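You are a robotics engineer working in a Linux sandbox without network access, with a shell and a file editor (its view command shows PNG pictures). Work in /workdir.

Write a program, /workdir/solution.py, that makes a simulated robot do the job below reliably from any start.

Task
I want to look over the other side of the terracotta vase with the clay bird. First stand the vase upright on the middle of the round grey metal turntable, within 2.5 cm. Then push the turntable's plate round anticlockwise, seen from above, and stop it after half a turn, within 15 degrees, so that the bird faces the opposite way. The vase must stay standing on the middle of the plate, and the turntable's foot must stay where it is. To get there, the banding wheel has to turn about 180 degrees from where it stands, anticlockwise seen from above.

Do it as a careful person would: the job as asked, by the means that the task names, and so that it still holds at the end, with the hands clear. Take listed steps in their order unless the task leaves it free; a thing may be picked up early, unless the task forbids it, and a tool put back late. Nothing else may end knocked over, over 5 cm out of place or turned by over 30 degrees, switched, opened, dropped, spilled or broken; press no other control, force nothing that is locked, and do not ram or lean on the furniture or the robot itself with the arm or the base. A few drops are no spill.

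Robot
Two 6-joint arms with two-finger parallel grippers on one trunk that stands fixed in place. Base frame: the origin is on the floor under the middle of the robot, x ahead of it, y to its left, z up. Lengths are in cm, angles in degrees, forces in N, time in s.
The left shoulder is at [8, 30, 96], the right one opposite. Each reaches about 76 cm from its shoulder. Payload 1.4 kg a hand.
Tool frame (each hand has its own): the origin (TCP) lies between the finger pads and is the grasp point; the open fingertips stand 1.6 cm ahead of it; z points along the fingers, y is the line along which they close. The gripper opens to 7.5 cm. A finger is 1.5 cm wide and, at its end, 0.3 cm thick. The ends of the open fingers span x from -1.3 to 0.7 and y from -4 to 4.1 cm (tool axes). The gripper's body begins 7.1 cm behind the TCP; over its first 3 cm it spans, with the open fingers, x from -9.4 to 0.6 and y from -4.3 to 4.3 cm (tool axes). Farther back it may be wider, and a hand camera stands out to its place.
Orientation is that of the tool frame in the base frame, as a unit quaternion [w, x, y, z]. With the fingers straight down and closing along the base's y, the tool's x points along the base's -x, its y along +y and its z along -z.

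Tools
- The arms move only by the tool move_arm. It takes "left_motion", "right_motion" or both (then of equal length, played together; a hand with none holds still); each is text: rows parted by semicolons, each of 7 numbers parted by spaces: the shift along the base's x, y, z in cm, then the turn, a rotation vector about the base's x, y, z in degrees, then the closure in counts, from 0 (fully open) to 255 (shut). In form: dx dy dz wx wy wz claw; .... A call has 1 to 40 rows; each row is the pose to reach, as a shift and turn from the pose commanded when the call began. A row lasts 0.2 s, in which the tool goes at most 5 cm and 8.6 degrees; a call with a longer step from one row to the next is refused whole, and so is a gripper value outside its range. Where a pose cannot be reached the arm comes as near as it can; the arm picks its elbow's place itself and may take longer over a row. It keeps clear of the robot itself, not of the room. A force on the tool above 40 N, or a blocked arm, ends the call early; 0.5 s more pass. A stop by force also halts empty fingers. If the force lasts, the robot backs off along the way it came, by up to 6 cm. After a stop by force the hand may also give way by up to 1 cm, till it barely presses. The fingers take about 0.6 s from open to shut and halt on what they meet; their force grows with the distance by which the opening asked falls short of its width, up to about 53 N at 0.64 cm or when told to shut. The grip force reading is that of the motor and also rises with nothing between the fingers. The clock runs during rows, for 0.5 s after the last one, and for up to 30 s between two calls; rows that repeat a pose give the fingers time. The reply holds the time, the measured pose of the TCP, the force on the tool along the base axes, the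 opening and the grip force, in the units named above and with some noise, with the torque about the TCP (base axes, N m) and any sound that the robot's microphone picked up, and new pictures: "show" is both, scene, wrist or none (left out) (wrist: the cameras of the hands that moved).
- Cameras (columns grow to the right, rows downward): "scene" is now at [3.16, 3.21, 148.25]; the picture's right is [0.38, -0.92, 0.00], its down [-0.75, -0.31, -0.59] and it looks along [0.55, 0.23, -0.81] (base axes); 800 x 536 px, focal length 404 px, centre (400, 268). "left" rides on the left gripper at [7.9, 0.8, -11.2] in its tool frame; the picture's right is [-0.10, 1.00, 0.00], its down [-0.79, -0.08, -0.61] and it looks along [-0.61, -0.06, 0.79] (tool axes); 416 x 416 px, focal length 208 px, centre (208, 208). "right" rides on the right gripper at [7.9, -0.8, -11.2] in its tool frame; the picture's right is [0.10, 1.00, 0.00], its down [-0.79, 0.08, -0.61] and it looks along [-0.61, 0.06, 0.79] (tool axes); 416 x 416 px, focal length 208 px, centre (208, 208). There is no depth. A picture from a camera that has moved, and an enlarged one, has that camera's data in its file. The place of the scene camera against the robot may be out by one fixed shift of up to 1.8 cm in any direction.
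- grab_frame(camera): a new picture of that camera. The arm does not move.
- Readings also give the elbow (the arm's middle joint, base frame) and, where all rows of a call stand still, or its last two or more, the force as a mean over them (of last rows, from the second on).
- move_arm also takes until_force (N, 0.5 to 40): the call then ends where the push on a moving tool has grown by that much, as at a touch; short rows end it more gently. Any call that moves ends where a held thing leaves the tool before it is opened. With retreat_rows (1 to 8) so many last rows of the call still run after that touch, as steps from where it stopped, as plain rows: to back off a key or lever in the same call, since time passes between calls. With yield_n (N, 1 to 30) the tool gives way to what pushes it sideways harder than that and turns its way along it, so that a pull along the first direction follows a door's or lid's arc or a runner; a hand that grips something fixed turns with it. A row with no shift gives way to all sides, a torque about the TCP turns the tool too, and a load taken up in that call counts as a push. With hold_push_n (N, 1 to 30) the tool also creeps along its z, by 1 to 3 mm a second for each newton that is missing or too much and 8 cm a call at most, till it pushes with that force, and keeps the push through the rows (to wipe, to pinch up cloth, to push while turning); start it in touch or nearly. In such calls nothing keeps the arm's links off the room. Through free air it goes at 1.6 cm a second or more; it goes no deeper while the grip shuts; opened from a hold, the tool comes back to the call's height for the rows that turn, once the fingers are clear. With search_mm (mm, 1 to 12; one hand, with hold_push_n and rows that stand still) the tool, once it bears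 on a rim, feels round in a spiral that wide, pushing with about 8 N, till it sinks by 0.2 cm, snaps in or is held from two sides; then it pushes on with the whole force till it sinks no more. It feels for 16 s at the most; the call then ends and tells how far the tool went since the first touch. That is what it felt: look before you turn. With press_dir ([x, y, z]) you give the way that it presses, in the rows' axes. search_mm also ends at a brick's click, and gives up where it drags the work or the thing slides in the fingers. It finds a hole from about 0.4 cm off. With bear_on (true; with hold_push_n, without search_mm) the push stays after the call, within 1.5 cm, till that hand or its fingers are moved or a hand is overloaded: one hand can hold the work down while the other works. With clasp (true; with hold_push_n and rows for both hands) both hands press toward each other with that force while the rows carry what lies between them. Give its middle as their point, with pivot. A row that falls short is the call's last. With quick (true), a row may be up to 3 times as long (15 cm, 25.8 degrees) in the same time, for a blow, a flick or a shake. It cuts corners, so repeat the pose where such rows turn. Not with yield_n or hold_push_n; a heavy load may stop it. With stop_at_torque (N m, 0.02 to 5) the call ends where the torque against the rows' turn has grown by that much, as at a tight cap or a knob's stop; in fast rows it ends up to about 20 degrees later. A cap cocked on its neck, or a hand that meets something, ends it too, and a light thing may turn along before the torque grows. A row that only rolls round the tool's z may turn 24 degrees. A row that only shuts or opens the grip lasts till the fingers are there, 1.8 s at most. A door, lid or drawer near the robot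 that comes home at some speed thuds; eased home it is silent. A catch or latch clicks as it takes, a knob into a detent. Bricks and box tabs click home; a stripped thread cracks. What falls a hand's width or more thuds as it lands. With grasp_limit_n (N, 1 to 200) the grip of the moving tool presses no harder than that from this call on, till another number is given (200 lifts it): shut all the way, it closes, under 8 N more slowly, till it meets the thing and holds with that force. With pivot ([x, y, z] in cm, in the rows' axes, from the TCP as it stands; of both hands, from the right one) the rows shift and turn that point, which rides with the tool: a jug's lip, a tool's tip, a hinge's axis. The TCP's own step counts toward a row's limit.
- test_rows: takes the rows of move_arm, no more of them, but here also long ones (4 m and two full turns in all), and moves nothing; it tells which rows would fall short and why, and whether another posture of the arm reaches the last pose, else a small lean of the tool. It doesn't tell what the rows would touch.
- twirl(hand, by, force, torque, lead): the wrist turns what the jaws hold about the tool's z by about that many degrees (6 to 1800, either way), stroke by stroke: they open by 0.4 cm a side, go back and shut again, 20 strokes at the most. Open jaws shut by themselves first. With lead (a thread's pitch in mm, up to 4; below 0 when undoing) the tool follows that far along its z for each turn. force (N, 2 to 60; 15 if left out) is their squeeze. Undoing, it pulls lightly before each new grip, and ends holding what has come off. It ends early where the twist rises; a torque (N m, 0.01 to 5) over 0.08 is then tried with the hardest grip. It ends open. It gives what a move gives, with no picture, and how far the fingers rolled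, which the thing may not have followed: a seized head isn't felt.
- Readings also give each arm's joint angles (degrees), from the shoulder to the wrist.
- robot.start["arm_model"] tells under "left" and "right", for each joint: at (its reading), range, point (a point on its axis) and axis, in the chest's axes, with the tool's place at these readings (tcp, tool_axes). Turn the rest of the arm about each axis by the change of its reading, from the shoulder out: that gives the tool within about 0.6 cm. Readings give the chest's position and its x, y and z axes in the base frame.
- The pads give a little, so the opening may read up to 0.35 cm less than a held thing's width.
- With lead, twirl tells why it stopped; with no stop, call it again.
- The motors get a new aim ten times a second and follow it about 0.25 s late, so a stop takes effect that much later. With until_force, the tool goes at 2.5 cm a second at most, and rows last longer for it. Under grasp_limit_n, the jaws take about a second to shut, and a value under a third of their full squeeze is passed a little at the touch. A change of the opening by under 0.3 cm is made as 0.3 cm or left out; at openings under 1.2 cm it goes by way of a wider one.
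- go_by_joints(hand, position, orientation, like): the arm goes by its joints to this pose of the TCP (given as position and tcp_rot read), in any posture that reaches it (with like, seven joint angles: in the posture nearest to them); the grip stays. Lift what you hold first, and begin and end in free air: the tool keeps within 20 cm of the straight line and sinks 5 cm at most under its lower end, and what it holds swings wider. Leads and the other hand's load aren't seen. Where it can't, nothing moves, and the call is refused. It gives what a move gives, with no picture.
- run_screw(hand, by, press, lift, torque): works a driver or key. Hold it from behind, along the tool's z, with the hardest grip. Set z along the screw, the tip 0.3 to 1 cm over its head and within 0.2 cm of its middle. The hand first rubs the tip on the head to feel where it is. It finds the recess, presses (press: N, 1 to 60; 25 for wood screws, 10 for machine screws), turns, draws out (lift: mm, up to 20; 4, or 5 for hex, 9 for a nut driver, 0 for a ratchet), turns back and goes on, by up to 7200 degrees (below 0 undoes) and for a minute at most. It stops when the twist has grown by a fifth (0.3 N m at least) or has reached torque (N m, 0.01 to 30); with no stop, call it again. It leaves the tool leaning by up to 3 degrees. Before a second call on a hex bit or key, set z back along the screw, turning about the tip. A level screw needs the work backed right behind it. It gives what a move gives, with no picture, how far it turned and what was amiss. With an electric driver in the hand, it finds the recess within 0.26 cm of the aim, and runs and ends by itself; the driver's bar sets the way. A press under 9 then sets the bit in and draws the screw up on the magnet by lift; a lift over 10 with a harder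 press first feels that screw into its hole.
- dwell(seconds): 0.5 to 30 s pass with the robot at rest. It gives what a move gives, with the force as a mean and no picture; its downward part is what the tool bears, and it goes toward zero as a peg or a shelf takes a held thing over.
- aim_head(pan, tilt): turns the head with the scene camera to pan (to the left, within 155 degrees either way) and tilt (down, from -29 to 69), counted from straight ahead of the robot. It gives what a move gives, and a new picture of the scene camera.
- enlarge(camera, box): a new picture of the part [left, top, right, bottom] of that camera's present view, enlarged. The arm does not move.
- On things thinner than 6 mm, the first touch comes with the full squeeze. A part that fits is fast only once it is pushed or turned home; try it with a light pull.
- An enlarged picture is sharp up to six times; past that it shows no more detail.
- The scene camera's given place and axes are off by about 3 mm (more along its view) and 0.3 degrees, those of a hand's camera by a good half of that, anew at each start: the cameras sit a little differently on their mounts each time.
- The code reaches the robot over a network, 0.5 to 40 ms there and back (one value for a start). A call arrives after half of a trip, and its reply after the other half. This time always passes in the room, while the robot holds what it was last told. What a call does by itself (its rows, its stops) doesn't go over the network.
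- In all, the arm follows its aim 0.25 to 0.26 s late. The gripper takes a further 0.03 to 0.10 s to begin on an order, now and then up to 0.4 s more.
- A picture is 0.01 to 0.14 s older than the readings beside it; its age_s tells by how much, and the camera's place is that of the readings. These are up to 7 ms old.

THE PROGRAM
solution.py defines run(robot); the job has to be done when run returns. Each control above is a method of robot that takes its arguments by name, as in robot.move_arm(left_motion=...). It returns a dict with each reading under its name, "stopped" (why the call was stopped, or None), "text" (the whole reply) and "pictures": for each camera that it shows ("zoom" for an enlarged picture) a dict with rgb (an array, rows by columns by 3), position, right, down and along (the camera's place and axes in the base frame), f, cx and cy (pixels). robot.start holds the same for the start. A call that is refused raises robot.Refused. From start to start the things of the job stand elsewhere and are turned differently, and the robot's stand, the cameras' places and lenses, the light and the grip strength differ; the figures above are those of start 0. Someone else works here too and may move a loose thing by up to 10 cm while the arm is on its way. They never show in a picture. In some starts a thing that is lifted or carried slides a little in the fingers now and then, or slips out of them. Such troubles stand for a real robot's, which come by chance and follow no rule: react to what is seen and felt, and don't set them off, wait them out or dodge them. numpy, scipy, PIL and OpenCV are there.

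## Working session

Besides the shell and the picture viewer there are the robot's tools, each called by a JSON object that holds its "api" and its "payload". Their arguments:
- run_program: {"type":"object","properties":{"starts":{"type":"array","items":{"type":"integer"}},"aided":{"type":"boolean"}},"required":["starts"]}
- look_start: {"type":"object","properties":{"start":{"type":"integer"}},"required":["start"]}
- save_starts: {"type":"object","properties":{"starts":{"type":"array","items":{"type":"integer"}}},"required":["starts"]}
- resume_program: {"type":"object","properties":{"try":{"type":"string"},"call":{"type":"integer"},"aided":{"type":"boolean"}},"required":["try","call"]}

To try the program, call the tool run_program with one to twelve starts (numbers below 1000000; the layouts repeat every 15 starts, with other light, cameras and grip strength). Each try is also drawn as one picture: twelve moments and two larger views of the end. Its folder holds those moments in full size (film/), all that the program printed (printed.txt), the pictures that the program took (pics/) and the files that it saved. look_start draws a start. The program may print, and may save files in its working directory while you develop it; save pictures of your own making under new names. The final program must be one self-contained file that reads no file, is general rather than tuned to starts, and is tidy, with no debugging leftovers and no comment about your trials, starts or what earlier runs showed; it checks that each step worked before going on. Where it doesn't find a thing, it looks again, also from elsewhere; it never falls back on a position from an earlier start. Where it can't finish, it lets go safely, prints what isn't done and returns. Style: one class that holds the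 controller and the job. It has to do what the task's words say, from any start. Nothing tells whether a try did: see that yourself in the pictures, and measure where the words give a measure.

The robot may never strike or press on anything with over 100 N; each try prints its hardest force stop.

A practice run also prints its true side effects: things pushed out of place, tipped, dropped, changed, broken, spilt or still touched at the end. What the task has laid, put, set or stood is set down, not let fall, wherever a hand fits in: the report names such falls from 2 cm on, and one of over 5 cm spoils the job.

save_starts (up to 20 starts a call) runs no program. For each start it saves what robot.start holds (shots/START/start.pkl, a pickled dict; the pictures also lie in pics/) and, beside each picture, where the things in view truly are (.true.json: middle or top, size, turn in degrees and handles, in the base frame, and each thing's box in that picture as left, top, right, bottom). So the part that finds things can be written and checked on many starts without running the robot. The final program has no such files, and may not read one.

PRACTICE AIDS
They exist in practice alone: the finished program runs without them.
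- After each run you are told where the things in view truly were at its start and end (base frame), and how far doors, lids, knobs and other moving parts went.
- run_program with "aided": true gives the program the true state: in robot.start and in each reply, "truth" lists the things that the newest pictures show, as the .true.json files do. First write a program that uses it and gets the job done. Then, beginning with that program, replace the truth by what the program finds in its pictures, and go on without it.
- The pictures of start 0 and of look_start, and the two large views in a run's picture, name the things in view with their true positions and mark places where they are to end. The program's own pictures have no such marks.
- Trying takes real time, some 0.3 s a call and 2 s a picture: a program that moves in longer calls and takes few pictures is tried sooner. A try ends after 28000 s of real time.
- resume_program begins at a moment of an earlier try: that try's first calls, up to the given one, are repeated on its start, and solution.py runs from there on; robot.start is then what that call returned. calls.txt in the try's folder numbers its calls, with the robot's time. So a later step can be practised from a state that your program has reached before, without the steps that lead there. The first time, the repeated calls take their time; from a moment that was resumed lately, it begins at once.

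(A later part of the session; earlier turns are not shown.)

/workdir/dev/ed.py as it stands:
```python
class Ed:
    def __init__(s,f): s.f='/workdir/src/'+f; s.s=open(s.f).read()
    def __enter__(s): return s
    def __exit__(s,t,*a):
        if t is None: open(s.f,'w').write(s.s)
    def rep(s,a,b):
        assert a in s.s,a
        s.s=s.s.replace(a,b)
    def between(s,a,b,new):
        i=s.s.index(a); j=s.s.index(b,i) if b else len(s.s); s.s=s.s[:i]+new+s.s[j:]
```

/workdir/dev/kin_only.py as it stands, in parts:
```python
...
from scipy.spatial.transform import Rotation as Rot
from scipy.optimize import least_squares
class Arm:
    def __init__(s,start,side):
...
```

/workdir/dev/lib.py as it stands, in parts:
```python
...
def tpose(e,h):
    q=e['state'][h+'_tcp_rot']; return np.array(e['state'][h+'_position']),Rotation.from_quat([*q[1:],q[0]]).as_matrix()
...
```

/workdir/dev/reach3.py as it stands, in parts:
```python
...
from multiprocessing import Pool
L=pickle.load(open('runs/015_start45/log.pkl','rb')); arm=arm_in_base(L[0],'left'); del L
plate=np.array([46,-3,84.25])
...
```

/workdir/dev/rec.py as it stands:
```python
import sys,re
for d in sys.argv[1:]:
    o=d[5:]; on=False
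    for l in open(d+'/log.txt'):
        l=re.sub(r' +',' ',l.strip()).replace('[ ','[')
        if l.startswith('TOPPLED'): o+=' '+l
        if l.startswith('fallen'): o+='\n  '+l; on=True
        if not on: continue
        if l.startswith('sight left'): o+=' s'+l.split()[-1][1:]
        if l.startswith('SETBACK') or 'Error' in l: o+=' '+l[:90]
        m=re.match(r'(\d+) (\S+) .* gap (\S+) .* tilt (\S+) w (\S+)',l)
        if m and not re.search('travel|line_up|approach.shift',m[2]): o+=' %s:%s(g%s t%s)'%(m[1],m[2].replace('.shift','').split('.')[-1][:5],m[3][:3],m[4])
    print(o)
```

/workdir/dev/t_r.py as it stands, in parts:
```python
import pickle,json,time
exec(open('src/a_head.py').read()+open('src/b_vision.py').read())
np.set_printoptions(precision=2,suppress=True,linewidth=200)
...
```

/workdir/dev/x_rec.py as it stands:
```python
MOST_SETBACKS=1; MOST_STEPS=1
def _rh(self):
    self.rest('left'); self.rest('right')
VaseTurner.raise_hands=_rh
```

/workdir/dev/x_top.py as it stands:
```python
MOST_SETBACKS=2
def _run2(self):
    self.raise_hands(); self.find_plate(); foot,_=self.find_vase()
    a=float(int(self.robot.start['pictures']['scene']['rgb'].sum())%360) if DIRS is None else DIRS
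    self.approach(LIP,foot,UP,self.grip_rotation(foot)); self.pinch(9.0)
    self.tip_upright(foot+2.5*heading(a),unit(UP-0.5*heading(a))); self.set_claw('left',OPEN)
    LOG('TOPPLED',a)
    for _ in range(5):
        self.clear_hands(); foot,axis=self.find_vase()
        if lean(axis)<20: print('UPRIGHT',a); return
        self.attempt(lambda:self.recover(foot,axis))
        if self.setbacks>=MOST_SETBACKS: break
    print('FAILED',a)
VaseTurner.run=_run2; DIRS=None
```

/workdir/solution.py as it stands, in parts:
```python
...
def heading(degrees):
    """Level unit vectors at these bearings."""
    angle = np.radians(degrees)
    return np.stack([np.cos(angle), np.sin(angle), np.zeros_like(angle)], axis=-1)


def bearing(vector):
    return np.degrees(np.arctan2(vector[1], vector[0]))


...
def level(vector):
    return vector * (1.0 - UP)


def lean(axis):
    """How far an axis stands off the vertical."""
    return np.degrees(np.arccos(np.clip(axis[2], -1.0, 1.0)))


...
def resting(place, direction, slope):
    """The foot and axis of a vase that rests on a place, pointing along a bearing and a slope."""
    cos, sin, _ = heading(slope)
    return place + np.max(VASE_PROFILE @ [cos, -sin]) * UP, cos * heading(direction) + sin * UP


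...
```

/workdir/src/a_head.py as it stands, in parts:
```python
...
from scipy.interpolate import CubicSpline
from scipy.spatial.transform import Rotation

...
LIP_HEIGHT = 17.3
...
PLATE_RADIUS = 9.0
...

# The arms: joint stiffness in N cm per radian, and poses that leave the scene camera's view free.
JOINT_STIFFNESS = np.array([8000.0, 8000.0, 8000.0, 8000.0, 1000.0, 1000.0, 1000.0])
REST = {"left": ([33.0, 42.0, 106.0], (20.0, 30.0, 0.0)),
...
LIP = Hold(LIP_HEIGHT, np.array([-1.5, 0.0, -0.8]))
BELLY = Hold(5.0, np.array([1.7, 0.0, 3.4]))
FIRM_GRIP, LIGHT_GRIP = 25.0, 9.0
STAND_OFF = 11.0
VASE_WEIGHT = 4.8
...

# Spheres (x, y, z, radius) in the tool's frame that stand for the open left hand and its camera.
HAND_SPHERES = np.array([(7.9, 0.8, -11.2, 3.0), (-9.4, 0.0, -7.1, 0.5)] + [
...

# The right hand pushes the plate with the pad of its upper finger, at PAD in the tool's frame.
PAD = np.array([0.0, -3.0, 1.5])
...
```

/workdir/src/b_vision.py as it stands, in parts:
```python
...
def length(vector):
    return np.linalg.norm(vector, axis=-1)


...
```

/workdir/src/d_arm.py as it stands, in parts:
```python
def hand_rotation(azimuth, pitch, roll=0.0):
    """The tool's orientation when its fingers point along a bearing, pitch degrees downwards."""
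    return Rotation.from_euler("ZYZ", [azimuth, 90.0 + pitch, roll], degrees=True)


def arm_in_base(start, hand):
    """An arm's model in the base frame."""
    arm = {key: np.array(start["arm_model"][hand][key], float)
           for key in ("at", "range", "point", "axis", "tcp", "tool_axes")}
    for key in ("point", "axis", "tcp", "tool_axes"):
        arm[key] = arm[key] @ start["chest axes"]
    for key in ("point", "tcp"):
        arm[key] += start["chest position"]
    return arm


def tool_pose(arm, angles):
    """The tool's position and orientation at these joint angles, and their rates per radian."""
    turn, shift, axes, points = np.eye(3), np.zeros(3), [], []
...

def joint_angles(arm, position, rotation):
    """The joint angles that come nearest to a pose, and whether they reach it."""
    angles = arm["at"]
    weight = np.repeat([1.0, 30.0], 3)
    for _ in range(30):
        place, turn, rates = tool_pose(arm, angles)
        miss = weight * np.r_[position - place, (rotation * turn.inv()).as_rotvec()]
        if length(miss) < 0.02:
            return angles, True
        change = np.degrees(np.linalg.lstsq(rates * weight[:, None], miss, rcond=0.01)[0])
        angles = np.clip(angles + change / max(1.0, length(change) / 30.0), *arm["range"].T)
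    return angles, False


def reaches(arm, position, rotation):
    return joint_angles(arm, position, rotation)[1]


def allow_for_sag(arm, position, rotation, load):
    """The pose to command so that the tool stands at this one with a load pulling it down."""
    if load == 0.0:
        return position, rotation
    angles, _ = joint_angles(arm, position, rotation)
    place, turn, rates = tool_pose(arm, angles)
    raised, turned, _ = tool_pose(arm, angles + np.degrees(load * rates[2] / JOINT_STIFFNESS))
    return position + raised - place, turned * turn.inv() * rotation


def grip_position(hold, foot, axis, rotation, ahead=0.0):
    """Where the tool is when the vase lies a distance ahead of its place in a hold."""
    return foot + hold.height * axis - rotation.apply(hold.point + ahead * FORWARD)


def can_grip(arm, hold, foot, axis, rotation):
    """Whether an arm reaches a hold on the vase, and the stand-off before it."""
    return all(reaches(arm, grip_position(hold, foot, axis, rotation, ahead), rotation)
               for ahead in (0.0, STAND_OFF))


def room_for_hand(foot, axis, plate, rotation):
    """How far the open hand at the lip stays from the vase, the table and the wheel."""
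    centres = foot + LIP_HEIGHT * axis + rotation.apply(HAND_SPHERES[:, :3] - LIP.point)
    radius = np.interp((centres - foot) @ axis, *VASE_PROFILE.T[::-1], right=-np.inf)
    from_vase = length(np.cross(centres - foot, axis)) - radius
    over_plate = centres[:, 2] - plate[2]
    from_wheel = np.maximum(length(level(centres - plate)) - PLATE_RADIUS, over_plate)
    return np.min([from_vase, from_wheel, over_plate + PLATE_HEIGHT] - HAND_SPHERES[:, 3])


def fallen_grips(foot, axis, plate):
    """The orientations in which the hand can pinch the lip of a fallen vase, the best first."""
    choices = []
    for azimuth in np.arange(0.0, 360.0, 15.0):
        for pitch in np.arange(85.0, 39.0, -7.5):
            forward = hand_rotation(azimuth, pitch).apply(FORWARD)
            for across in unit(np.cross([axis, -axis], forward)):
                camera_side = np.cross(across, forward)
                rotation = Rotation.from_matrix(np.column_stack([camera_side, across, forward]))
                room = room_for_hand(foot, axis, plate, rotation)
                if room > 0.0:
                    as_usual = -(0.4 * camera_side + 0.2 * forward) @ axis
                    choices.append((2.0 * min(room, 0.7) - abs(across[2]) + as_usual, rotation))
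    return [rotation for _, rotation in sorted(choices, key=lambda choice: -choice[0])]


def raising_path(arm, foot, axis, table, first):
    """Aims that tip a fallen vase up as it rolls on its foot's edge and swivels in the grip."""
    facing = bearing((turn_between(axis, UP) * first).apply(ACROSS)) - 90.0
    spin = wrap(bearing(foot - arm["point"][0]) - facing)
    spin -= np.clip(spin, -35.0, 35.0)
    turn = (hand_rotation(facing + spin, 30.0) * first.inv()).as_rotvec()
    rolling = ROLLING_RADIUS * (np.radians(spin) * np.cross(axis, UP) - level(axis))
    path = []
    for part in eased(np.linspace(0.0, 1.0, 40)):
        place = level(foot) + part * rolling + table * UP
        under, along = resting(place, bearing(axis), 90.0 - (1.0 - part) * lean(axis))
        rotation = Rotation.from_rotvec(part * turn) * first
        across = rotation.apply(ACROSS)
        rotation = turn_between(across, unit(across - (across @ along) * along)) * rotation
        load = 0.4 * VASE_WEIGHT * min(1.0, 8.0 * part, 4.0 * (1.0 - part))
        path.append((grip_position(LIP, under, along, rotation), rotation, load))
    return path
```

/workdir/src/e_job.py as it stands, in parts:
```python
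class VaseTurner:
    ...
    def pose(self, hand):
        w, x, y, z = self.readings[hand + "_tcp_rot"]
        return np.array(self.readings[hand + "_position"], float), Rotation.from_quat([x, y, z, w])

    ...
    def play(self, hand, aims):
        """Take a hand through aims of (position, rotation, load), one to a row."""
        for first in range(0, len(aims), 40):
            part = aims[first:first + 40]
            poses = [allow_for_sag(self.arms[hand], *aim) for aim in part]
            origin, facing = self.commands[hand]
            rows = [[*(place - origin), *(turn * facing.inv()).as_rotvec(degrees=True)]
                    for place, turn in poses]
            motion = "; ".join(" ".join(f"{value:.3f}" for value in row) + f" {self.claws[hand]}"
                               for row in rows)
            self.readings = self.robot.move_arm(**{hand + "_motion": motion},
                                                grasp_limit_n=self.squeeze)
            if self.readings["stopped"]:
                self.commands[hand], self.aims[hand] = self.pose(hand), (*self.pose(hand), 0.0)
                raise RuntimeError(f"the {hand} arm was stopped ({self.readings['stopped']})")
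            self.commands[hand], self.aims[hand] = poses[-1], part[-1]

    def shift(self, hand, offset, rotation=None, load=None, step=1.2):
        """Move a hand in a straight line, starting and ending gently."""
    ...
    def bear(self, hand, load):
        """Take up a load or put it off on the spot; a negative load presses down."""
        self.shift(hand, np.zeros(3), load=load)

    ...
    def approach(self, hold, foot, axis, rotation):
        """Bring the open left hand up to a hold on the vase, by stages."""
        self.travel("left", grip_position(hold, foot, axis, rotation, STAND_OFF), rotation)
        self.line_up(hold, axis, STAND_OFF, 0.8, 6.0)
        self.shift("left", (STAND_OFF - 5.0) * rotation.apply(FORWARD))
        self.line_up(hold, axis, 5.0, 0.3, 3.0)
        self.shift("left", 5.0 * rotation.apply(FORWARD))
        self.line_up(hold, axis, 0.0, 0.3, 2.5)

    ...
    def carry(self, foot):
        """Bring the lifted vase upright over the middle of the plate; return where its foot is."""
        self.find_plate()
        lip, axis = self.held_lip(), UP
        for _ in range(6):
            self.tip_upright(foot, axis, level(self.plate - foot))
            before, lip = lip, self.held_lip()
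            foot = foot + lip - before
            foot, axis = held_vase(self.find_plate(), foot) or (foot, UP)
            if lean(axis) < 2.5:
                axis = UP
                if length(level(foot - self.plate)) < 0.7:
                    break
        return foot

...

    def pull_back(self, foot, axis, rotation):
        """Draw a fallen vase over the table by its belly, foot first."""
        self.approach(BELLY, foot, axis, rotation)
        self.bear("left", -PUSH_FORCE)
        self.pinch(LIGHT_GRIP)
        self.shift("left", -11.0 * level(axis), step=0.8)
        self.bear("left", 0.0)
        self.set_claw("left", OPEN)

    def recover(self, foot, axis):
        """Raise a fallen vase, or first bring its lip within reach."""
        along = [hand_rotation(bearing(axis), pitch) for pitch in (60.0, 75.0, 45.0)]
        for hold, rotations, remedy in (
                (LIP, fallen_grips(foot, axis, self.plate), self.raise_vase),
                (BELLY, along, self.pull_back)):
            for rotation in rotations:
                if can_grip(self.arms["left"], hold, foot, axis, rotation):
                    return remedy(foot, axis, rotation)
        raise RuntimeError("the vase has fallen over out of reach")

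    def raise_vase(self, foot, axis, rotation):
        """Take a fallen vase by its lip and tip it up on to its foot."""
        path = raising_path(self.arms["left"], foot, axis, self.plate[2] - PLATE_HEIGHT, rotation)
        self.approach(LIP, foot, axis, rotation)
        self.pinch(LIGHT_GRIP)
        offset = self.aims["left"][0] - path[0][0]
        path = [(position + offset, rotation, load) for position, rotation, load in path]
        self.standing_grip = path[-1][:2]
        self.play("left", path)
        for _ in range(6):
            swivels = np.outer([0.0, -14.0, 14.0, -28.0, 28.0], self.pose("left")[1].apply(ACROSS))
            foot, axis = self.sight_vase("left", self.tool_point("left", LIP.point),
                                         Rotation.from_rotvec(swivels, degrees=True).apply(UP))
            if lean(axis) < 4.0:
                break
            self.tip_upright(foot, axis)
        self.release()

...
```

```bash
cd /workdir && cat > dev/drift.py <<'E'
exec(open('/workdir/dev/lib.py').read())
import re
std=lambda t:[l for l in t.split('\n') if not re.match(r'(clock|left_|right_|chest|head|left joints|right joints)',l)]
L=pickle.load(open(sys.argv[1]+'/log.pkl','rb')); p,R=tpose(L[0],'left'); R=Rotation.from_matrix(R)
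for k,e in enumerate(L):
    if 'left_motion' in e['kw']:
        rows=e['kw']['left_motion'].split(';'); r=np.array(rows[-1].split(),float); p=p+r[:3]; R=Rotation.from_rotvec(r[3:6],degrees=True)*R
        q,Q=tpose(e,'left')
        if k>=int(sys.argv[2]): print(k,len(rows),p,q-p,round(np.degrees((Rotation.from_matrix(Q)*R.inv()).magnitude()),1),std(e['text']),e['left_joint angles'])
E
python dev/drift.py runs/020_start45 24
```

```text
24 5 [46.97 20.26 91.57] [ 0.26 -0.2   0.65] 1.6 [] [21.5, 3.9, 0.0, 137.9, -23.5, 105.1, -21.1]
25 7 [46.97 20.26 98.57] [-0.23  0.06 -0.74] 0.8 [] [21.5, -3.9, 0.0, 129.5, -5.4, 105.4, -21.2]
26 4 [ 46.97  20.26 106.  ] [ 0.06 -0.07 -0.9 ] 0.8 [] [21.5, -7.0, 0.0, 115.2, 12.0, 105.4, -21.3]
27 10 [ 33.  42. 106.] [0.07 0.08 0.12] 0.8 [] [-26.8, -36.7, 0.0, 129.6, 27.0, 84.0, -4.2]
31 16 [ 57.63  13.82 106.  ] [-1.95  2.32 -0.15] 7.5 ["left hand out of reach, approached as far as the arm can: row 13 (row 13: the arm can't take that pose from this posture; short by 1.4 cm and 3.0 degrees)"] [19.7, 46.0, 0.0, 24.7, 78.0, 93.9, -35.3]
32 9 [57.63 13.82 90.84] [-2.26  2.1  -0.34] 6.8 [] [20.0, 35.9, 0.0, 78.1, 35.7, 93.9, -35.1]
34 5 [59.04  9.63 92.44] [-2.16  2.55  0.36] 7.1 [] [23.4, 41.5, 0.0, 63.8, 43.6, 95.3, -32.4]
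36 3 [58.71  8.83 91.58] [-1.99  2.55  0.82] 7.3 [] [24.4, 41.9, 0.0, 64.2, 42.7, 95.8, -31.6]
38 7 [61.39  8.12 86.26] [-2.3   2.58  0.37] 6.9 [] [24.0, 51.4, 0.0, 60.4, 38.0, 95.8, -31.8]
40 2 [61.73  8.36 86.46] [-2.24  2.38  0.42] 7.3 [] [23.8, 51.8, 0.0, 59.3, 38.1, 95.7, -31.9]
42 6 [63.96  7.77 82.03] [-2.17  2.38  0.69] 7.4 [] [23.5, 61.1, 0.0, 51.4, 36.5, 95.7, -32.2]
44 3 [64.88  8.18 81.37] [-2.2   2.25  0.44] 7.4 [] [22.8, 64.2, 0.0, 47.4, 37.3, 95.3, -32.8]
46 3 [63.34  7.9  81.91] [-2.55  2.55 -1.35] 6.2 [] [23.4, 61.5, 0.0, 54.9, 34.8, 95.3, -32.3]
48 3 [62.74  6.1  83.04] [-2.69  2.66 -1.31] 6.0 [] [25.4, 61.0, 0.0, 52.9, 37.5, 96.1, -30.8]
50 2 [61.8   5.99 82.46] [-2.29  2.47 -0.96] 6.2 [] [25.9, 59.3, 0.0, 56.9, 34.7, 96.3, -30.2]
52 3 [61.02  5.85 81.51] [-1.68  2.48 -0.04] 7.2 [] [26.2, 57.5, 0.0, 61.1, 30.8, 96.7, -29.9]
54 3 [60.27  5.8  80.47] [-1.03  2.44  0.98] 8.3 [] [26.4, 55.8, 0.0, 65.0, 26.9, 97.0, -29.7]
56 3 [59.48  6.01 79.4 ] [-0.37  2.21  2.08] 9.7 [] [26.6, 54.1, 0.0, 68.8, 23.1, 97.3, -29.5]
57 7 [59.48  6.01 86.4 ] [-2.17  2.84 -1.06] 6.5 [] [27.0, 50.9, 0.0, 64.0, 36.1, 97.8, -29.4]
58 8 [ 59.48   6.01 106.  ] [-2.16  2.52 -6.64] 7.0 ["left hand out of reach, approached as far as the arm can: row 5 (row 5: the arm can't take that pose from this posture; short by 2.9 cm and 0.0 degrees)"] [27.2, 58.6, 0.0, 17.1, 73.8, 97.8, -29.4]
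59 16 [ 33.  42. 106.] [-2.18  2.3  -6.84] 6.5 [] [-35.8, -41.0, 0.0, 147.9, 12.1, 79.3, -2.1]
63 17 [ 55.76  11.07 106.  ] [-2.15  2.61 -6.45] 8.2 [] [23.3, 41.6, 0.0, 46.0, 68.2, 94.7, -34.7]
64 10 [55.76 11.07 88.88] [-1.08  2.02 -4.91] 9.4 [] [23.7, 43.6, 0.0, 79.3, 30.6, 95.4, -35.1]
```

```bash
cd /workdir && python - <<'E'
exec(open('/workdir/dev/lib.py').read())
L=pickle.load(open('runs/015_start45/log.pkl','rb')); arm=arm_in_base(L[0],'left'); print(arm['range'].T, arm['point'], arm['at'])
for j3 in (2,10,15,20,25,30,35,40):
    q=arm['at'].copy(); R=Rotation.from_rotvec(arm['axis'][3]*(j3-q[3]),degrees=True); print(j3, round(length(R.apply(arm['point'][4]-arm['point'][3])+arm['point'][3]-arm['point'][1]),2),end='; ')
import re,collections
mn=collections.defaultdict(list); n=0
for d in sorted(glob.glob('runs/01[0-5]_*')):
    for e in pickle.load(open(d+'/log.pkl','rb')):
        for h in ('left','right'):
            if h+'_motion' in e['kw']:
                mn[h].append(e[h+'_joint angles'])
                if 'out of reach' in e['text']: print(d,e['tag'],e['text'][e['text'].index('out of reach')+40:][:110])
for h in mn: print(h,np.min(mn[h],0),np.max(mn[h],0))
E
```

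```text
[[-148.  -88.    0.    2.  -88.    2. -118.]
 [ 173.  118.    0.  175.   88.  178.  118.]] [[  5.99  30.01  91.9 ]
 [  7.99  30.    95.99]
 [  7.99  30.    95.99]
 [ 19.6   29.99 119.7 ]
 [ 43.88  29.96 112.88]
 [ 47.95  29.95 105.55]
 [ 44.06  29.92 101.95]] [ 0.08 26.08  0.   93.38 59.57 89.44 -0.38]
2 51.35; 10 51.59; 15 51.62; 20 51.54; 25 51.37; 30 51.1; 35 50.74; 40 50.27; left [-45.9 -57.1   0.   47.8 -25.5  47.8 -42.9] [ 61.1  38.4   0.  158.4  76.8 119.9  20.6]
right [ -0.7 -32.7   0.  101.2 -12.2  88.5 -91.8] [ 56.4  27.1   0.  151.5  72.6 108.1  46.2]
```

```bash
cd /workdir && python - <<'E'
exec(open('/workdir/dev/ed.py').read())
with Ed('a_head.py') as e:
    e.between("# Spheres (x, y","# The right hand pushes","")
    e.rep("from scipy.spatial","from scipy.optimize import least_squares\nfrom scipy.spatial")
    e.rep("np.array([8000.0, 8000.0, 8000.0, 8000.0, 1000.0, 1000.0, 1000.0])","np.repeat([8000.0, 1000.0], 3)\nJOINT_MARGINS = np.array([(3.0, -3.0)] * 2 + [(28.0, -3.0)] + [(3.0, -3.0)] * 3)")
    e.rep("# The arms: joint stiffness in N cm per radian, and poses that leave the scene camera's view free.","# The arms: joint stiffness in N cm per radian, what is left unused of each joint's range, and\n# poses that leave the scene camera's view free.")
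with Ed('d_arm.py') as e:
    e.rep('''"""An arm's model in the base frame."""''','''"""The model of an arm's six moving joints in the base frame."""''')
    e.rep('''        arm[key] += start["chest position"]
''','''        arm[key] += start["chest position"]
    moving = np.ptp(arm["range"], axis=1) > 0.0
    for key in ("at", "range", "point", "axis"):
        arm[key] = arm[key][moving]
    arm["range"] += JOINT_MARGINS
''')
    e.between("def joint_angles(","def grip_position",'''def joint_angles(arm, position, rotation):
    """The joint angles that come nearest to a pose, and whether they reach it."""
    weight = np.repeat([1.0, 10.0], 3)

    def miss(angles):
        place, turn, _ = tool_pose(arm, angles)
        return weight * np.r_[place - position, (turn * rotation.inv()).as_rotvec()]

    fit = least_squares(miss, np.clip(arm["at"], *arm["range"].T),
                        lambda angles: np.radians(weight[:, None] * tool_pose(arm, angles)[2]),
                        bounds=arm["range"].T, ftol=1e-4, xtol=1e-4, max_nfev=40)
    return fit.x, length(fit.fun) < 0.05


def reaches(arm, position, rotation):
    return joint_angles(arm, position, rotation)[1]


def command_for(arm, position, rotation, load):
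    """The command that brings the tool nearest to a pose, with a load pulling it down."""
    angles, _ = joint_angles(arm, position, rotation)
    sag = np.degrees(load * tool_pose(arm, angles)[2][2] / JOINT_STIFFNESS)
    return tool_pose(arm, np.clip(angles + sag, *arm["range"].T))[:2]


''')
    e.between("def room_for_hand(","def raising_path",'''def fallen_grips(foot, axis, plate):
    """The holds and the hand's orientations that suit a fallen vase, the best first."""
    direction, slope = bearing(axis), 90.0 - lean(axis)
    by_lip = ([(LIP, hand_rotation(direction, pitch - slope)) for pitch in (102.0, 92.0, 84.0)]
              + [(LIP, hand_rotation(direction + 180.0, pitch)) for pitch in (72.0, 62.0, 52.0)])
    by_belly = [(BELLY, hand_rotation(direction, pitch)) for pitch in (60.0, 75.0, 50.0)]
    lip = foot + LIP_HEIGHT * axis - plate
    cramped = length(level(lip)) < PLATE_RADIUS + 6.5 and lip[2] < 0.5
    return by_belly + by_lip if cramped else by_lip + by_belly


''')
with Ed('e_job.py') as e:
    e.rep("allow_for_sag","command_for")
    e.between('            if self.readings["stopped"]:','            self.commands[hand], self.aims[hand] = poses','''            short = "out of reach" in self.readings["text"]
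            if short or self.readings["stopped"]:
                self.commands[hand], self.aims[hand] = self.pose(hand), (*self.pose(hand), 0.0)
                raise RuntimeError(self.readings["stopped"] or f"the {hand} arm fell short")
''')
    e.between("        along = [hand_rotation(","        raise RuntimeError(\"the vase has fallen",'''        for hold, rotation in fallen_grips(foot, axis, self.plate):
            if can_grip(self.arms["left"], hold, foot, axis, rotation):
                remedy = self.raise_vase if hold is LIP else self.pull_back
                return remedy(foot, axis, rotation)
''')
    e.rep("FIRM","FIRM")
with Ed('a_head.py') as e: e.rep("25.0, 9.0","25.0, 12.0")
E
sed -i 's/; self.set_claw(.left.,OPEN)/); self.set_claw("left",OPEN); self.setbacks=0/; s/    self.tip_upright(/    self.attempt(lambda:self.tip_upright(/' dev/x_top.py
cat > dev/reach3.py <<'E'
exec(open('/workdir/dev/lib.py').read())
from multiprocessing import Pool
L=pickle.load(open('runs/015_start45/log.pkl','rb')); arm=arm_in_base(L[0],'left'); 
print(max((length(tool_pose(arm,np.delete(e['left_joint angles'],2))[0]-e['left_position']),k) for k,e in enumerate(L) if 'left_position' in e)); del L
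plate=np.array([46,-3,84.25])
def job(st):
    o=[];t=time.time()
    for a in np.arange(-180,180,30.):
        place=np.array([*st,76.]); foot,axis=resting(place+5*heading(a),a,0.); s=''
        if length(level(foot+17*axis-plate))<10: o.append('wheel'); continue
        for _ in range(3):
            h,R=next((g for g in fallen_grips(foot,axis,plate) if can_grip(arm,g[0],foot,axis,g[1])),(None,None))
            if h is not BELLY: break
            s+='B'; foot=foot-11*axis
        if h is not LIP: o.append(s+'--'); continue
        P=raising_path(arm,foot,axis,76.,R); C=[command_for(arm,p,r,0) for p,r,l in P]
        ep=max(length(p[0]-c[0]) for p,c in zip(P,C)); er=max(np.degrees((p[1]*c[1].inv()).magnitude()) for p,c in zip(P,C))
        stp=max(np.degrees((b[1]*c[1].inv()).magnitude()) for b,c in zip(C,C[1:]))
        M=R.as_matrix()
        o.append(s+'%s p%d s%.0f%s'%('F' if M[:,0]@axis<0 else 'L',np.degrees(np.arcsin(-M[2,2]))+.5,stp,' e%.0f/%.0f'%(ep,er) if ep>.3 or er>2 else ''))
    return st,o,(time.time()-t)/12
with Pool(2) as P:
    for st,o,t in P.map(job,[(39,26),(45,35),(50,18),(51,33),(60,25)]): print(st,'|'.join(o),'%.1f'%t)
E
python dev/reach3.py; dev/build.sh dev dev/x_rec.py; sed -i 's/MOST_STEPS=1/MOST_STEPS=2/' solution.py
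```

```text
(np.float64(0.06443593158602265), 22)
(39, 26) --|F p78 s5|F p78 s4|wheel|BF p88 s3|BF p88 s2|BF p88 s2|BF p88 s2|F p84 s2|F p78 s4|F p78 s5|F p78 s6 e0/4 0.1
(45, 35) L p72 s2|L p72 s2|F p78 s5|F p78 s4|BF p88 s3|BF p84 s2|BBF p88 s2|BF p84 s2|BF p84 s2|F p84 s3|F p78 s4|F p78 s5 0.2
(50, 18) L p72 s2|F p78 s5|wheel|wheel|BBF p84 s2|BBF p84 s2|BBF p84 s2|BBF p84 s2|BF p84 s3|F p78 s4|F p78 s5|L p72 s2 0.1
(51, 33) L p72 s2|L p72 s2|F p78 s5|BF p78 s4|BBF p88 s3|BBF p84 s2|BBF p84 s2|BBF p84 s2|BBF p88 s3|BF p88 s4|F p78 s4|F p78 s6 0.2
(60, 25) L p72 s2|L p72 s2|wheel|--|BBB--|BBB--|BBB--|BBB--|--|--|F p78 s5|L p72 s2 0.1
```

{"api": "resume_program", "payload": {"try": "014_start51", "call": 36, "aided": true}}

```text
start 51: the program ran to its end; ended at 94 s after 28 calls; force stops 0; side effects: vase tipped; vase was dropped, not set down; picture: runs/021_start51/film.png
truly, at the start (base frame, cm): bird vase middle [51.2, 32.7, 84.9], turned -170.0 degrees; banding wheel plate top [46.7, -6.2, 84.4], turned -47.0 degrees; banding wheel middle [46.7, -6.2, 83.7], turned to -0.0 degrees (shut 0.0, open 360.0); clay ball middle [35.7, 32.1, 77.4]; banding wheel stand middle [46.7, -6.2, 79.0], turned -47.0 degrees; small round clay cutter middle [12.3, 57.4, 77.1], turned -47.0 degrees; right table drawer middle [68.5, -26.8, 67.7], slid to 0.0 (shut 0.0, open 25.0); clay tub lid middle [56.7, 53.6, 81.3], turned -37.0 degrees; clay tub middle [56.7, 53.6, 78.8], turned -37.0 degrees; needle tool middle [78.3, -10.2, 76.7], turned 49.0 degrees
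truly, at the end (base frame, cm): bird vase middle [57.8, 30.7, 80.2], turned -72.0 degrees; banding wheel plate top [46.7, -6.2, 84.4], turned -47.0 degrees; banding wheel middle [46.7, -6.2, 83.7], turned to -0.0 degrees (shut 0.0, open 360.0); clay ball middle [35.7, 32.1, 77.4]; fan rotor middle [41.0, 74.5, 102.7], turned to 0.0 degrees (shut 0.0, open 180.0); clay tub lid middle [56.7, 53.6, 81.3], turned -37.0 degrees; banding wheel stand middle [46.7, -6.2, 79.0], turned -47.0 degrees; clay tub middle [56.7, 53.6, 78.8], turned -37.0 degrees; small round clay cutter middle [12.3, 57.4, 77.1], turned -47.0 degrees; desk fan speed dial middle [39.8, 71.9, 80.9], turned to 0.0 degrees (shut 0.0, open 120.0); large round clay cutter middle [18.6, 66.7, 77.1], turned -47.0 degrees; desk fan middle [42.6, 78.3, 96.1], turned -23.0 degrees
truly, parts that move: banding wheel turns from 0 (shut) to 360 (open) degrees: -0 at the start, -0 to -0 on the way, -0 at the end; right table drawer slides from 0 (shut) to 250 (open) mm: 0 at the start, 0 to 0 on the way, 0 at the end; fan rotor turns from 0 (shut) to 180 (open) degrees: 0 at the start, 0 to 0 on the way, 0 at the end; desk fan speed dial turns from 0 (shut) to 120 (open) degrees: 0 at the start, 0 to 0 on the way, 0 at the end
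Setback: stopped in row 7 (left hand): the held thing left the tool; the commanded pose is now the measured one.
Not done.
```

```bash
cd /workdir && python dev/rec.py runs/021*
```

```text
021_start51
  fallen [56.96 30.52 80.39] [0.97 0.23 -0. ] 0.90 s.70 s.76 s.67 s.69 s.70 21:bear(g7.5 t91) 22:set_c(g7.3 t91) 23:pull_(g5.7 t91) 24:bear(g3.3 t91) SETBACK stopped in row 7 (left hand): the held thing left the tool; the commanded pose is  25:set_c(g7.4 t91) 26:clear(g7.4 t91)
```

```bash
cd /workdir && python - <<'E'
exec(open('/workdir/dev/ed.py').read())
with Ed('a_head.py') as e:
    e.rep("STAND_OFF = 11.0","STAND_OFF, LAST_STAGE = 11.0, 5.0")
    e.rep("FIRM_GRIP, LIGHT_GRIP = 25.0, 12.0","FIRM_GRIP, LIGHT_GRIP, BELLY_PRESS = 25.0, 12.0, 6.0")
with Ed('d_arm.py') as e:
    e.rep("for ahead in (0.0, STAND_OFF))","for ahead in (0.0, LAST_STAGE))")
    e.rep("and the stand-off before it","and the last stage of the way to it")
    e.between("def fallen_grips(","def raising_path",'''def fallen_grip(arm, hold, foot, axis):
    """The best orientation in which the hand reaches a hold on a fallen vase, or None."""
    direction, slope = bearing(axis), 90.0 - lean(axis)
    if hold is BELLY:
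        choices = [hand_rotation(direction, pitch) for pitch in (60.0, 75.0, 50.0)]
    else:
        choices = [hand_rotation(direction, pitch - slope) for pitch in (102.0, 92.0, 82.0)]
        choices += [hand_rotation(direction + 180.0, pitch) for pitch in (72.0, 80.0, 62.0, 52.0)]
    return next((choice for choice in choices if can_grip(arm, hold, foot, axis, choice)), None)


''')
with Ed('e_job.py') as e:
    e.rep("(STAND_OFF - 5.0)","(STAND_OFF - LAST_STAGE)"); e.rep("axis, 5.0, 0.3","axis, LAST_STAGE, 0.3"); e.rep("5.0 * rotation.apply","LAST_STAGE * rotation.apply")
    e.between("    def pull_back(","    def raise_vase",'''    def pull_back(self, foot, axis, distance):
        """Set the open fingers astride a fallen vase and draw it over the table, foot first."""
        rotation = fallen_grip(self.arms["left"], BELLY, foot, axis)
        if rotation is None:
            raise RuntimeError("the vase has fallen over out of reach")
        self.approach(BELLY, foot, axis, rotation)
        self.bear("left", -BELLY_PRESS)
        self.shift("left", -distance * level(axis), step=0.8)
        self.bear("left", 0.0)

    def recover(self, foot, axis):
        """Raise a fallen vase, or first draw it to where the hand can get at its lip."""
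        for distance in range(0, 28, 3):
            drawn = foot - distance * level(axis)
            lip = drawn + LIP_HEIGHT * axis - self.plate
            if length(level(lip)) < PLATE_RADIUS + 6.5 and lip[2] < 0.5:
                continue
            rotation = fallen_grip(self.arms["left"], LIP, drawn, axis)
            if rotation is None:
                continue
            if distance == 0:
                self.raise_vase(foot, axis, rotation)
            else:
                self.pull_back(foot, axis, distance + 3.0)
            return
        raise RuntimeError("the hand cannot get at the lip of the fallen vase")

''')
E
dev/build.sh dev dev/x_rec.py; sed -i 's/MOST_STEPS=1/MOST_STEPS=3/' solution.py
```

```text
(no output)
```

{"api": "resume_program", "payload": {"try": "014_start51", "call": 36, "aided": true}}

```text
start 51: the program ran to its end; ended at 185 s after 102 calls; force stops 0; side effects: none; picture: runs/022_start51/film.png
truly, at the start (base frame, cm): bird vase middle [51.2, 32.7, 84.9], turned -170.0 degrees; banding wheel plate top [46.7, -6.2, 84.4], turned -47.0 degrees; banding wheel middle [46.7, -6.2, 83.7], turned to -0.0 degrees (shut 0.0, open 360.0); clay ball middle [35.7, 32.1, 77.4]; banding wheel stand middle [46.7, -6.2, 79.0], turned -47.0 degrees; small round clay cutter middle [12.3, 57.4, 77.1], turned -47.0 degrees; right table drawer middle [68.5, -26.8, 67.7], slid to 0.0 (shut 0.0, open 25.0); clay tub lid middle [56.7, 53.6, 81.3], turned -37.0 degrees; clay tub middle [56.7, 53.6, 78.8], turned -37.0 degrees; needle tool middle [78.3, -10.2, 76.7], turned 49.0 degrees
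truly, at the end (base frame, cm): bird vase middle [47.4, -5.7, 93.1], turned -158.0 degrees; banding wheel plate top [46.7, -6.2, 84.4], turned -47.0 degrees; banding wheel middle [46.7, -6.2, 83.7], turned to 0.4 degrees (shut 0.0, open 360.0); clay ball middle [35.7, 32.1, 77.4]; fan rotor middle [41.0, 74.5, 102.7], turned to 0.0 degrees (shut 0.0, open 180.0); clay tub lid middle [56.7, 53.6, 81.3], turned -37.0 degrees; banding wheel stand middle [46.7, -6.2, 79.0], turned -47.0 degrees; clay tub middle [56.7, 53.6, 78.8], turned -37.0 degrees; small round clay cutter middle [12.3, 57.4, 77.1], turned -47.0 degrees; desk fan speed dial middle [39.8, 71.9, 80.9], turned to 0.0 degrees (shut 0.0, open 120.0); large round clay cutter middle [18.6, 66.7, 77.1], turned -47.0 degrees; desk fan middle [42.6, 78.3, 96.1], turned -23.0 degrees
truly, parts that move: banding wheel turns from 0 (shut) to 360 (open) degrees: -0 at the start, -0 to 0.5 on the way, 0.4 at the end; right table drawer slides from 0 (shut) to 250 (open) mm: 0 at the start, 0 to 0 on the way, 0 at the end; fan rotor turns from 0 (shut) to 180 (open) degrees: 0 at the start, 0 to 0 on the way, 0 at the end; desk fan speed dial turns from 0 (shut) to 120 (open) degrees: 0 at the start, 0 to 0 on the way, 0 at the end
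Not done.
```

{"api": "resume_program", "payload": {"try": "011_start20", "call": 32, "aided": true}}

```text
start 20: the program ran to its end; ended at 153 s after 76 calls; force stops 0; side effects: none; picture: runs/023_start20/film.png
truly, at the start (base frame, cm): bird vase middle [38.6, 26.3, 85.2], turned 46.0 degrees; banding wheel plate top [44.6, 2.9, 84.8], turned -42.0 degrees; banding wheel middle [44.6, 2.9, 84.1], turned to -0.0 degrees (shut 0.0, open 360.0); round rolling board middle [65.3, 20.0, 76.8], turned -42.0 degrees; small clay lump middle [69.0, 23.3, 77.3]; clay ball middle [30.2, 40.0, 77.7]; banding wheel stand middle [44.6, 2.9, 79.4], turned -42.0 degrees; talc bottle cap middle [76.3, 11.9, 85.9], turned -42.0 degrees; talc bottle middle [76.3, 11.9, 81.4], turned -42.0 degrees; kingfisher sketch middle [69.1, 54.2, 76.6], its own corners [[56.9, 50.2, 76.5], [68.7, 41.3, 76.6], [81.3, 58.1, 76.5], [69.5, 67.0, 76.6]], 100% lying open; clay tub lid middle [49.1, 63.4, 81.6], turned -32.0 degrees; clay tub middle [49.1, 63.4, 79.1], turned -32.0 degrees; ball stylus middle [85.3, 30.2, 77.0], turned -49.0 degrees; right table drawer middle [68.2, -15.7, 68.1], slid to 0.0 (shut 0.0, open 25.0); modelling stick middle [87.7, 34.7, 77.0], turned -37.0 degrees; needle tool middle [76.4, 1.8, 77.1], turned 54.0 degrees
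truly, at the end (base frame, cm): bird vase middle [44.6, 3.3, 93.5], turned 170.0 degrees; banding wheel plate top [44.6, 2.9, 84.8], turned 50.0 degrees; banding wheel middle [44.6, 2.9, 84.1], turned to 91.9 degrees (shut 0.0, open 360.0); clay ball middle [30.2, 40.0, 77.7]; clay tub lid middle [49.1, 63.4, 81.6], turned -32.0 degrees; clay tub middle [49.1, 63.4, 79.1], turned -32.0 degrees; fan rotor middle [31.5, 82.7, 103.0], turned to 0.0 degrees (shut 0.0, open 180.0); left table drawer middle [16.1, 31.1, 68.1], slid to 0.0 (shut 0.0, open 25.0)
truly, parts that move: banding wheel turns from 0 (shut) to 360 (open) degrees: -0 at the start, -0 to 97 on the way, 91.9 at the end; right table drawer slides from 0 (shut) to 250 (open) mm: 0 at the start, 0 to 0 on the way, 0 at the end; fan rotor turns from 0 (shut) to 180 (open) degrees: 0 at the start, 0 to 0 on the way, 0 at the end; left table drawer slides from 0 (shut) to 250 (open) mm: 0 at the start, 0 to 0 on the way, 0 at the end
Not done.
```

```bash
cd /workdir && python dev/rec.py runs/022* runs/023*
```

```text
022_start51
  fallen [56.95 30.52 80.39] [0.97 0.23 -0. ] 0.89 s.67 s.79 s.71 s.66 s.64 s.77 s.73 s.72 s.69 29:bear(g7.5 t91) 30:pull_(g7.5 t91) 31:bear(g7.5 t91) 32:clear(g7.5 t91)
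  fallen [38.35 26.15 80.41] [0.99 0.15 -0.01] 0.80 s.93 s.92 s.93 s.75 s.91 s.87 s.89 54:set_c(g5.8 t91) 55:raise(g5.8 t3) s.85 57:set_c(g7.4 t0) s.80 59:clear(g7.4 t0) s.63 s.70 s.63 s.66 s.69 s.73 s.65 s.81 82:set_c(g5.7 t0) s.76 84:bear(g5.7 t0) 85:lift(g5.7 t1) s.77 s.74 89:tip_u(g5.7 t1) s.78 92:tip_u(g5.7 t1) s.78 95:set_d(g5.7 t1) 96:bear(g5.7 t1) 98:set_c(g7.5 t0) s.82 100:clear(g7.5 t0)
023_start20
  fallen [38.96 23.58 80. ] [-0.04 -0.89 0.46] 0.90 s.88 s.80 s.90 s.94 19:set_c(g5.8 t62) 20:raise(g5.8 t5) s.98 22:tip_u(g5.8 t1) s.98 24:set_c(g7.4 t0) s.99 26:clear(g7.4 t0) s.90 s.85 s.84 s.94 s.95 43:set_c(g5.7 t0) s.96 45:bear(g5.7 t0) 46:lift(g5.7 t1) s.93 s.92 50:tip_u(g5.7 t1) s.95 53:set_d(g5.8 t1) 54:bear(g5.8 t1) 56:set_c(g7.4 t0) s.94 58:relea(g7.4 t0) s.94 60:clear(g7.4 t0) 67:strok(g6.0 t0) 68:strok(g6.0 t0) 69:strok(g6.0 t0) 70:bear(g6.0 t0) 71:strok(g6.0 t0) 72:bear(g6.0 t0) 73:strok(g6.0 t0) 74:strok(g6.0 t0) 75:clear(g6.0 t0)
```

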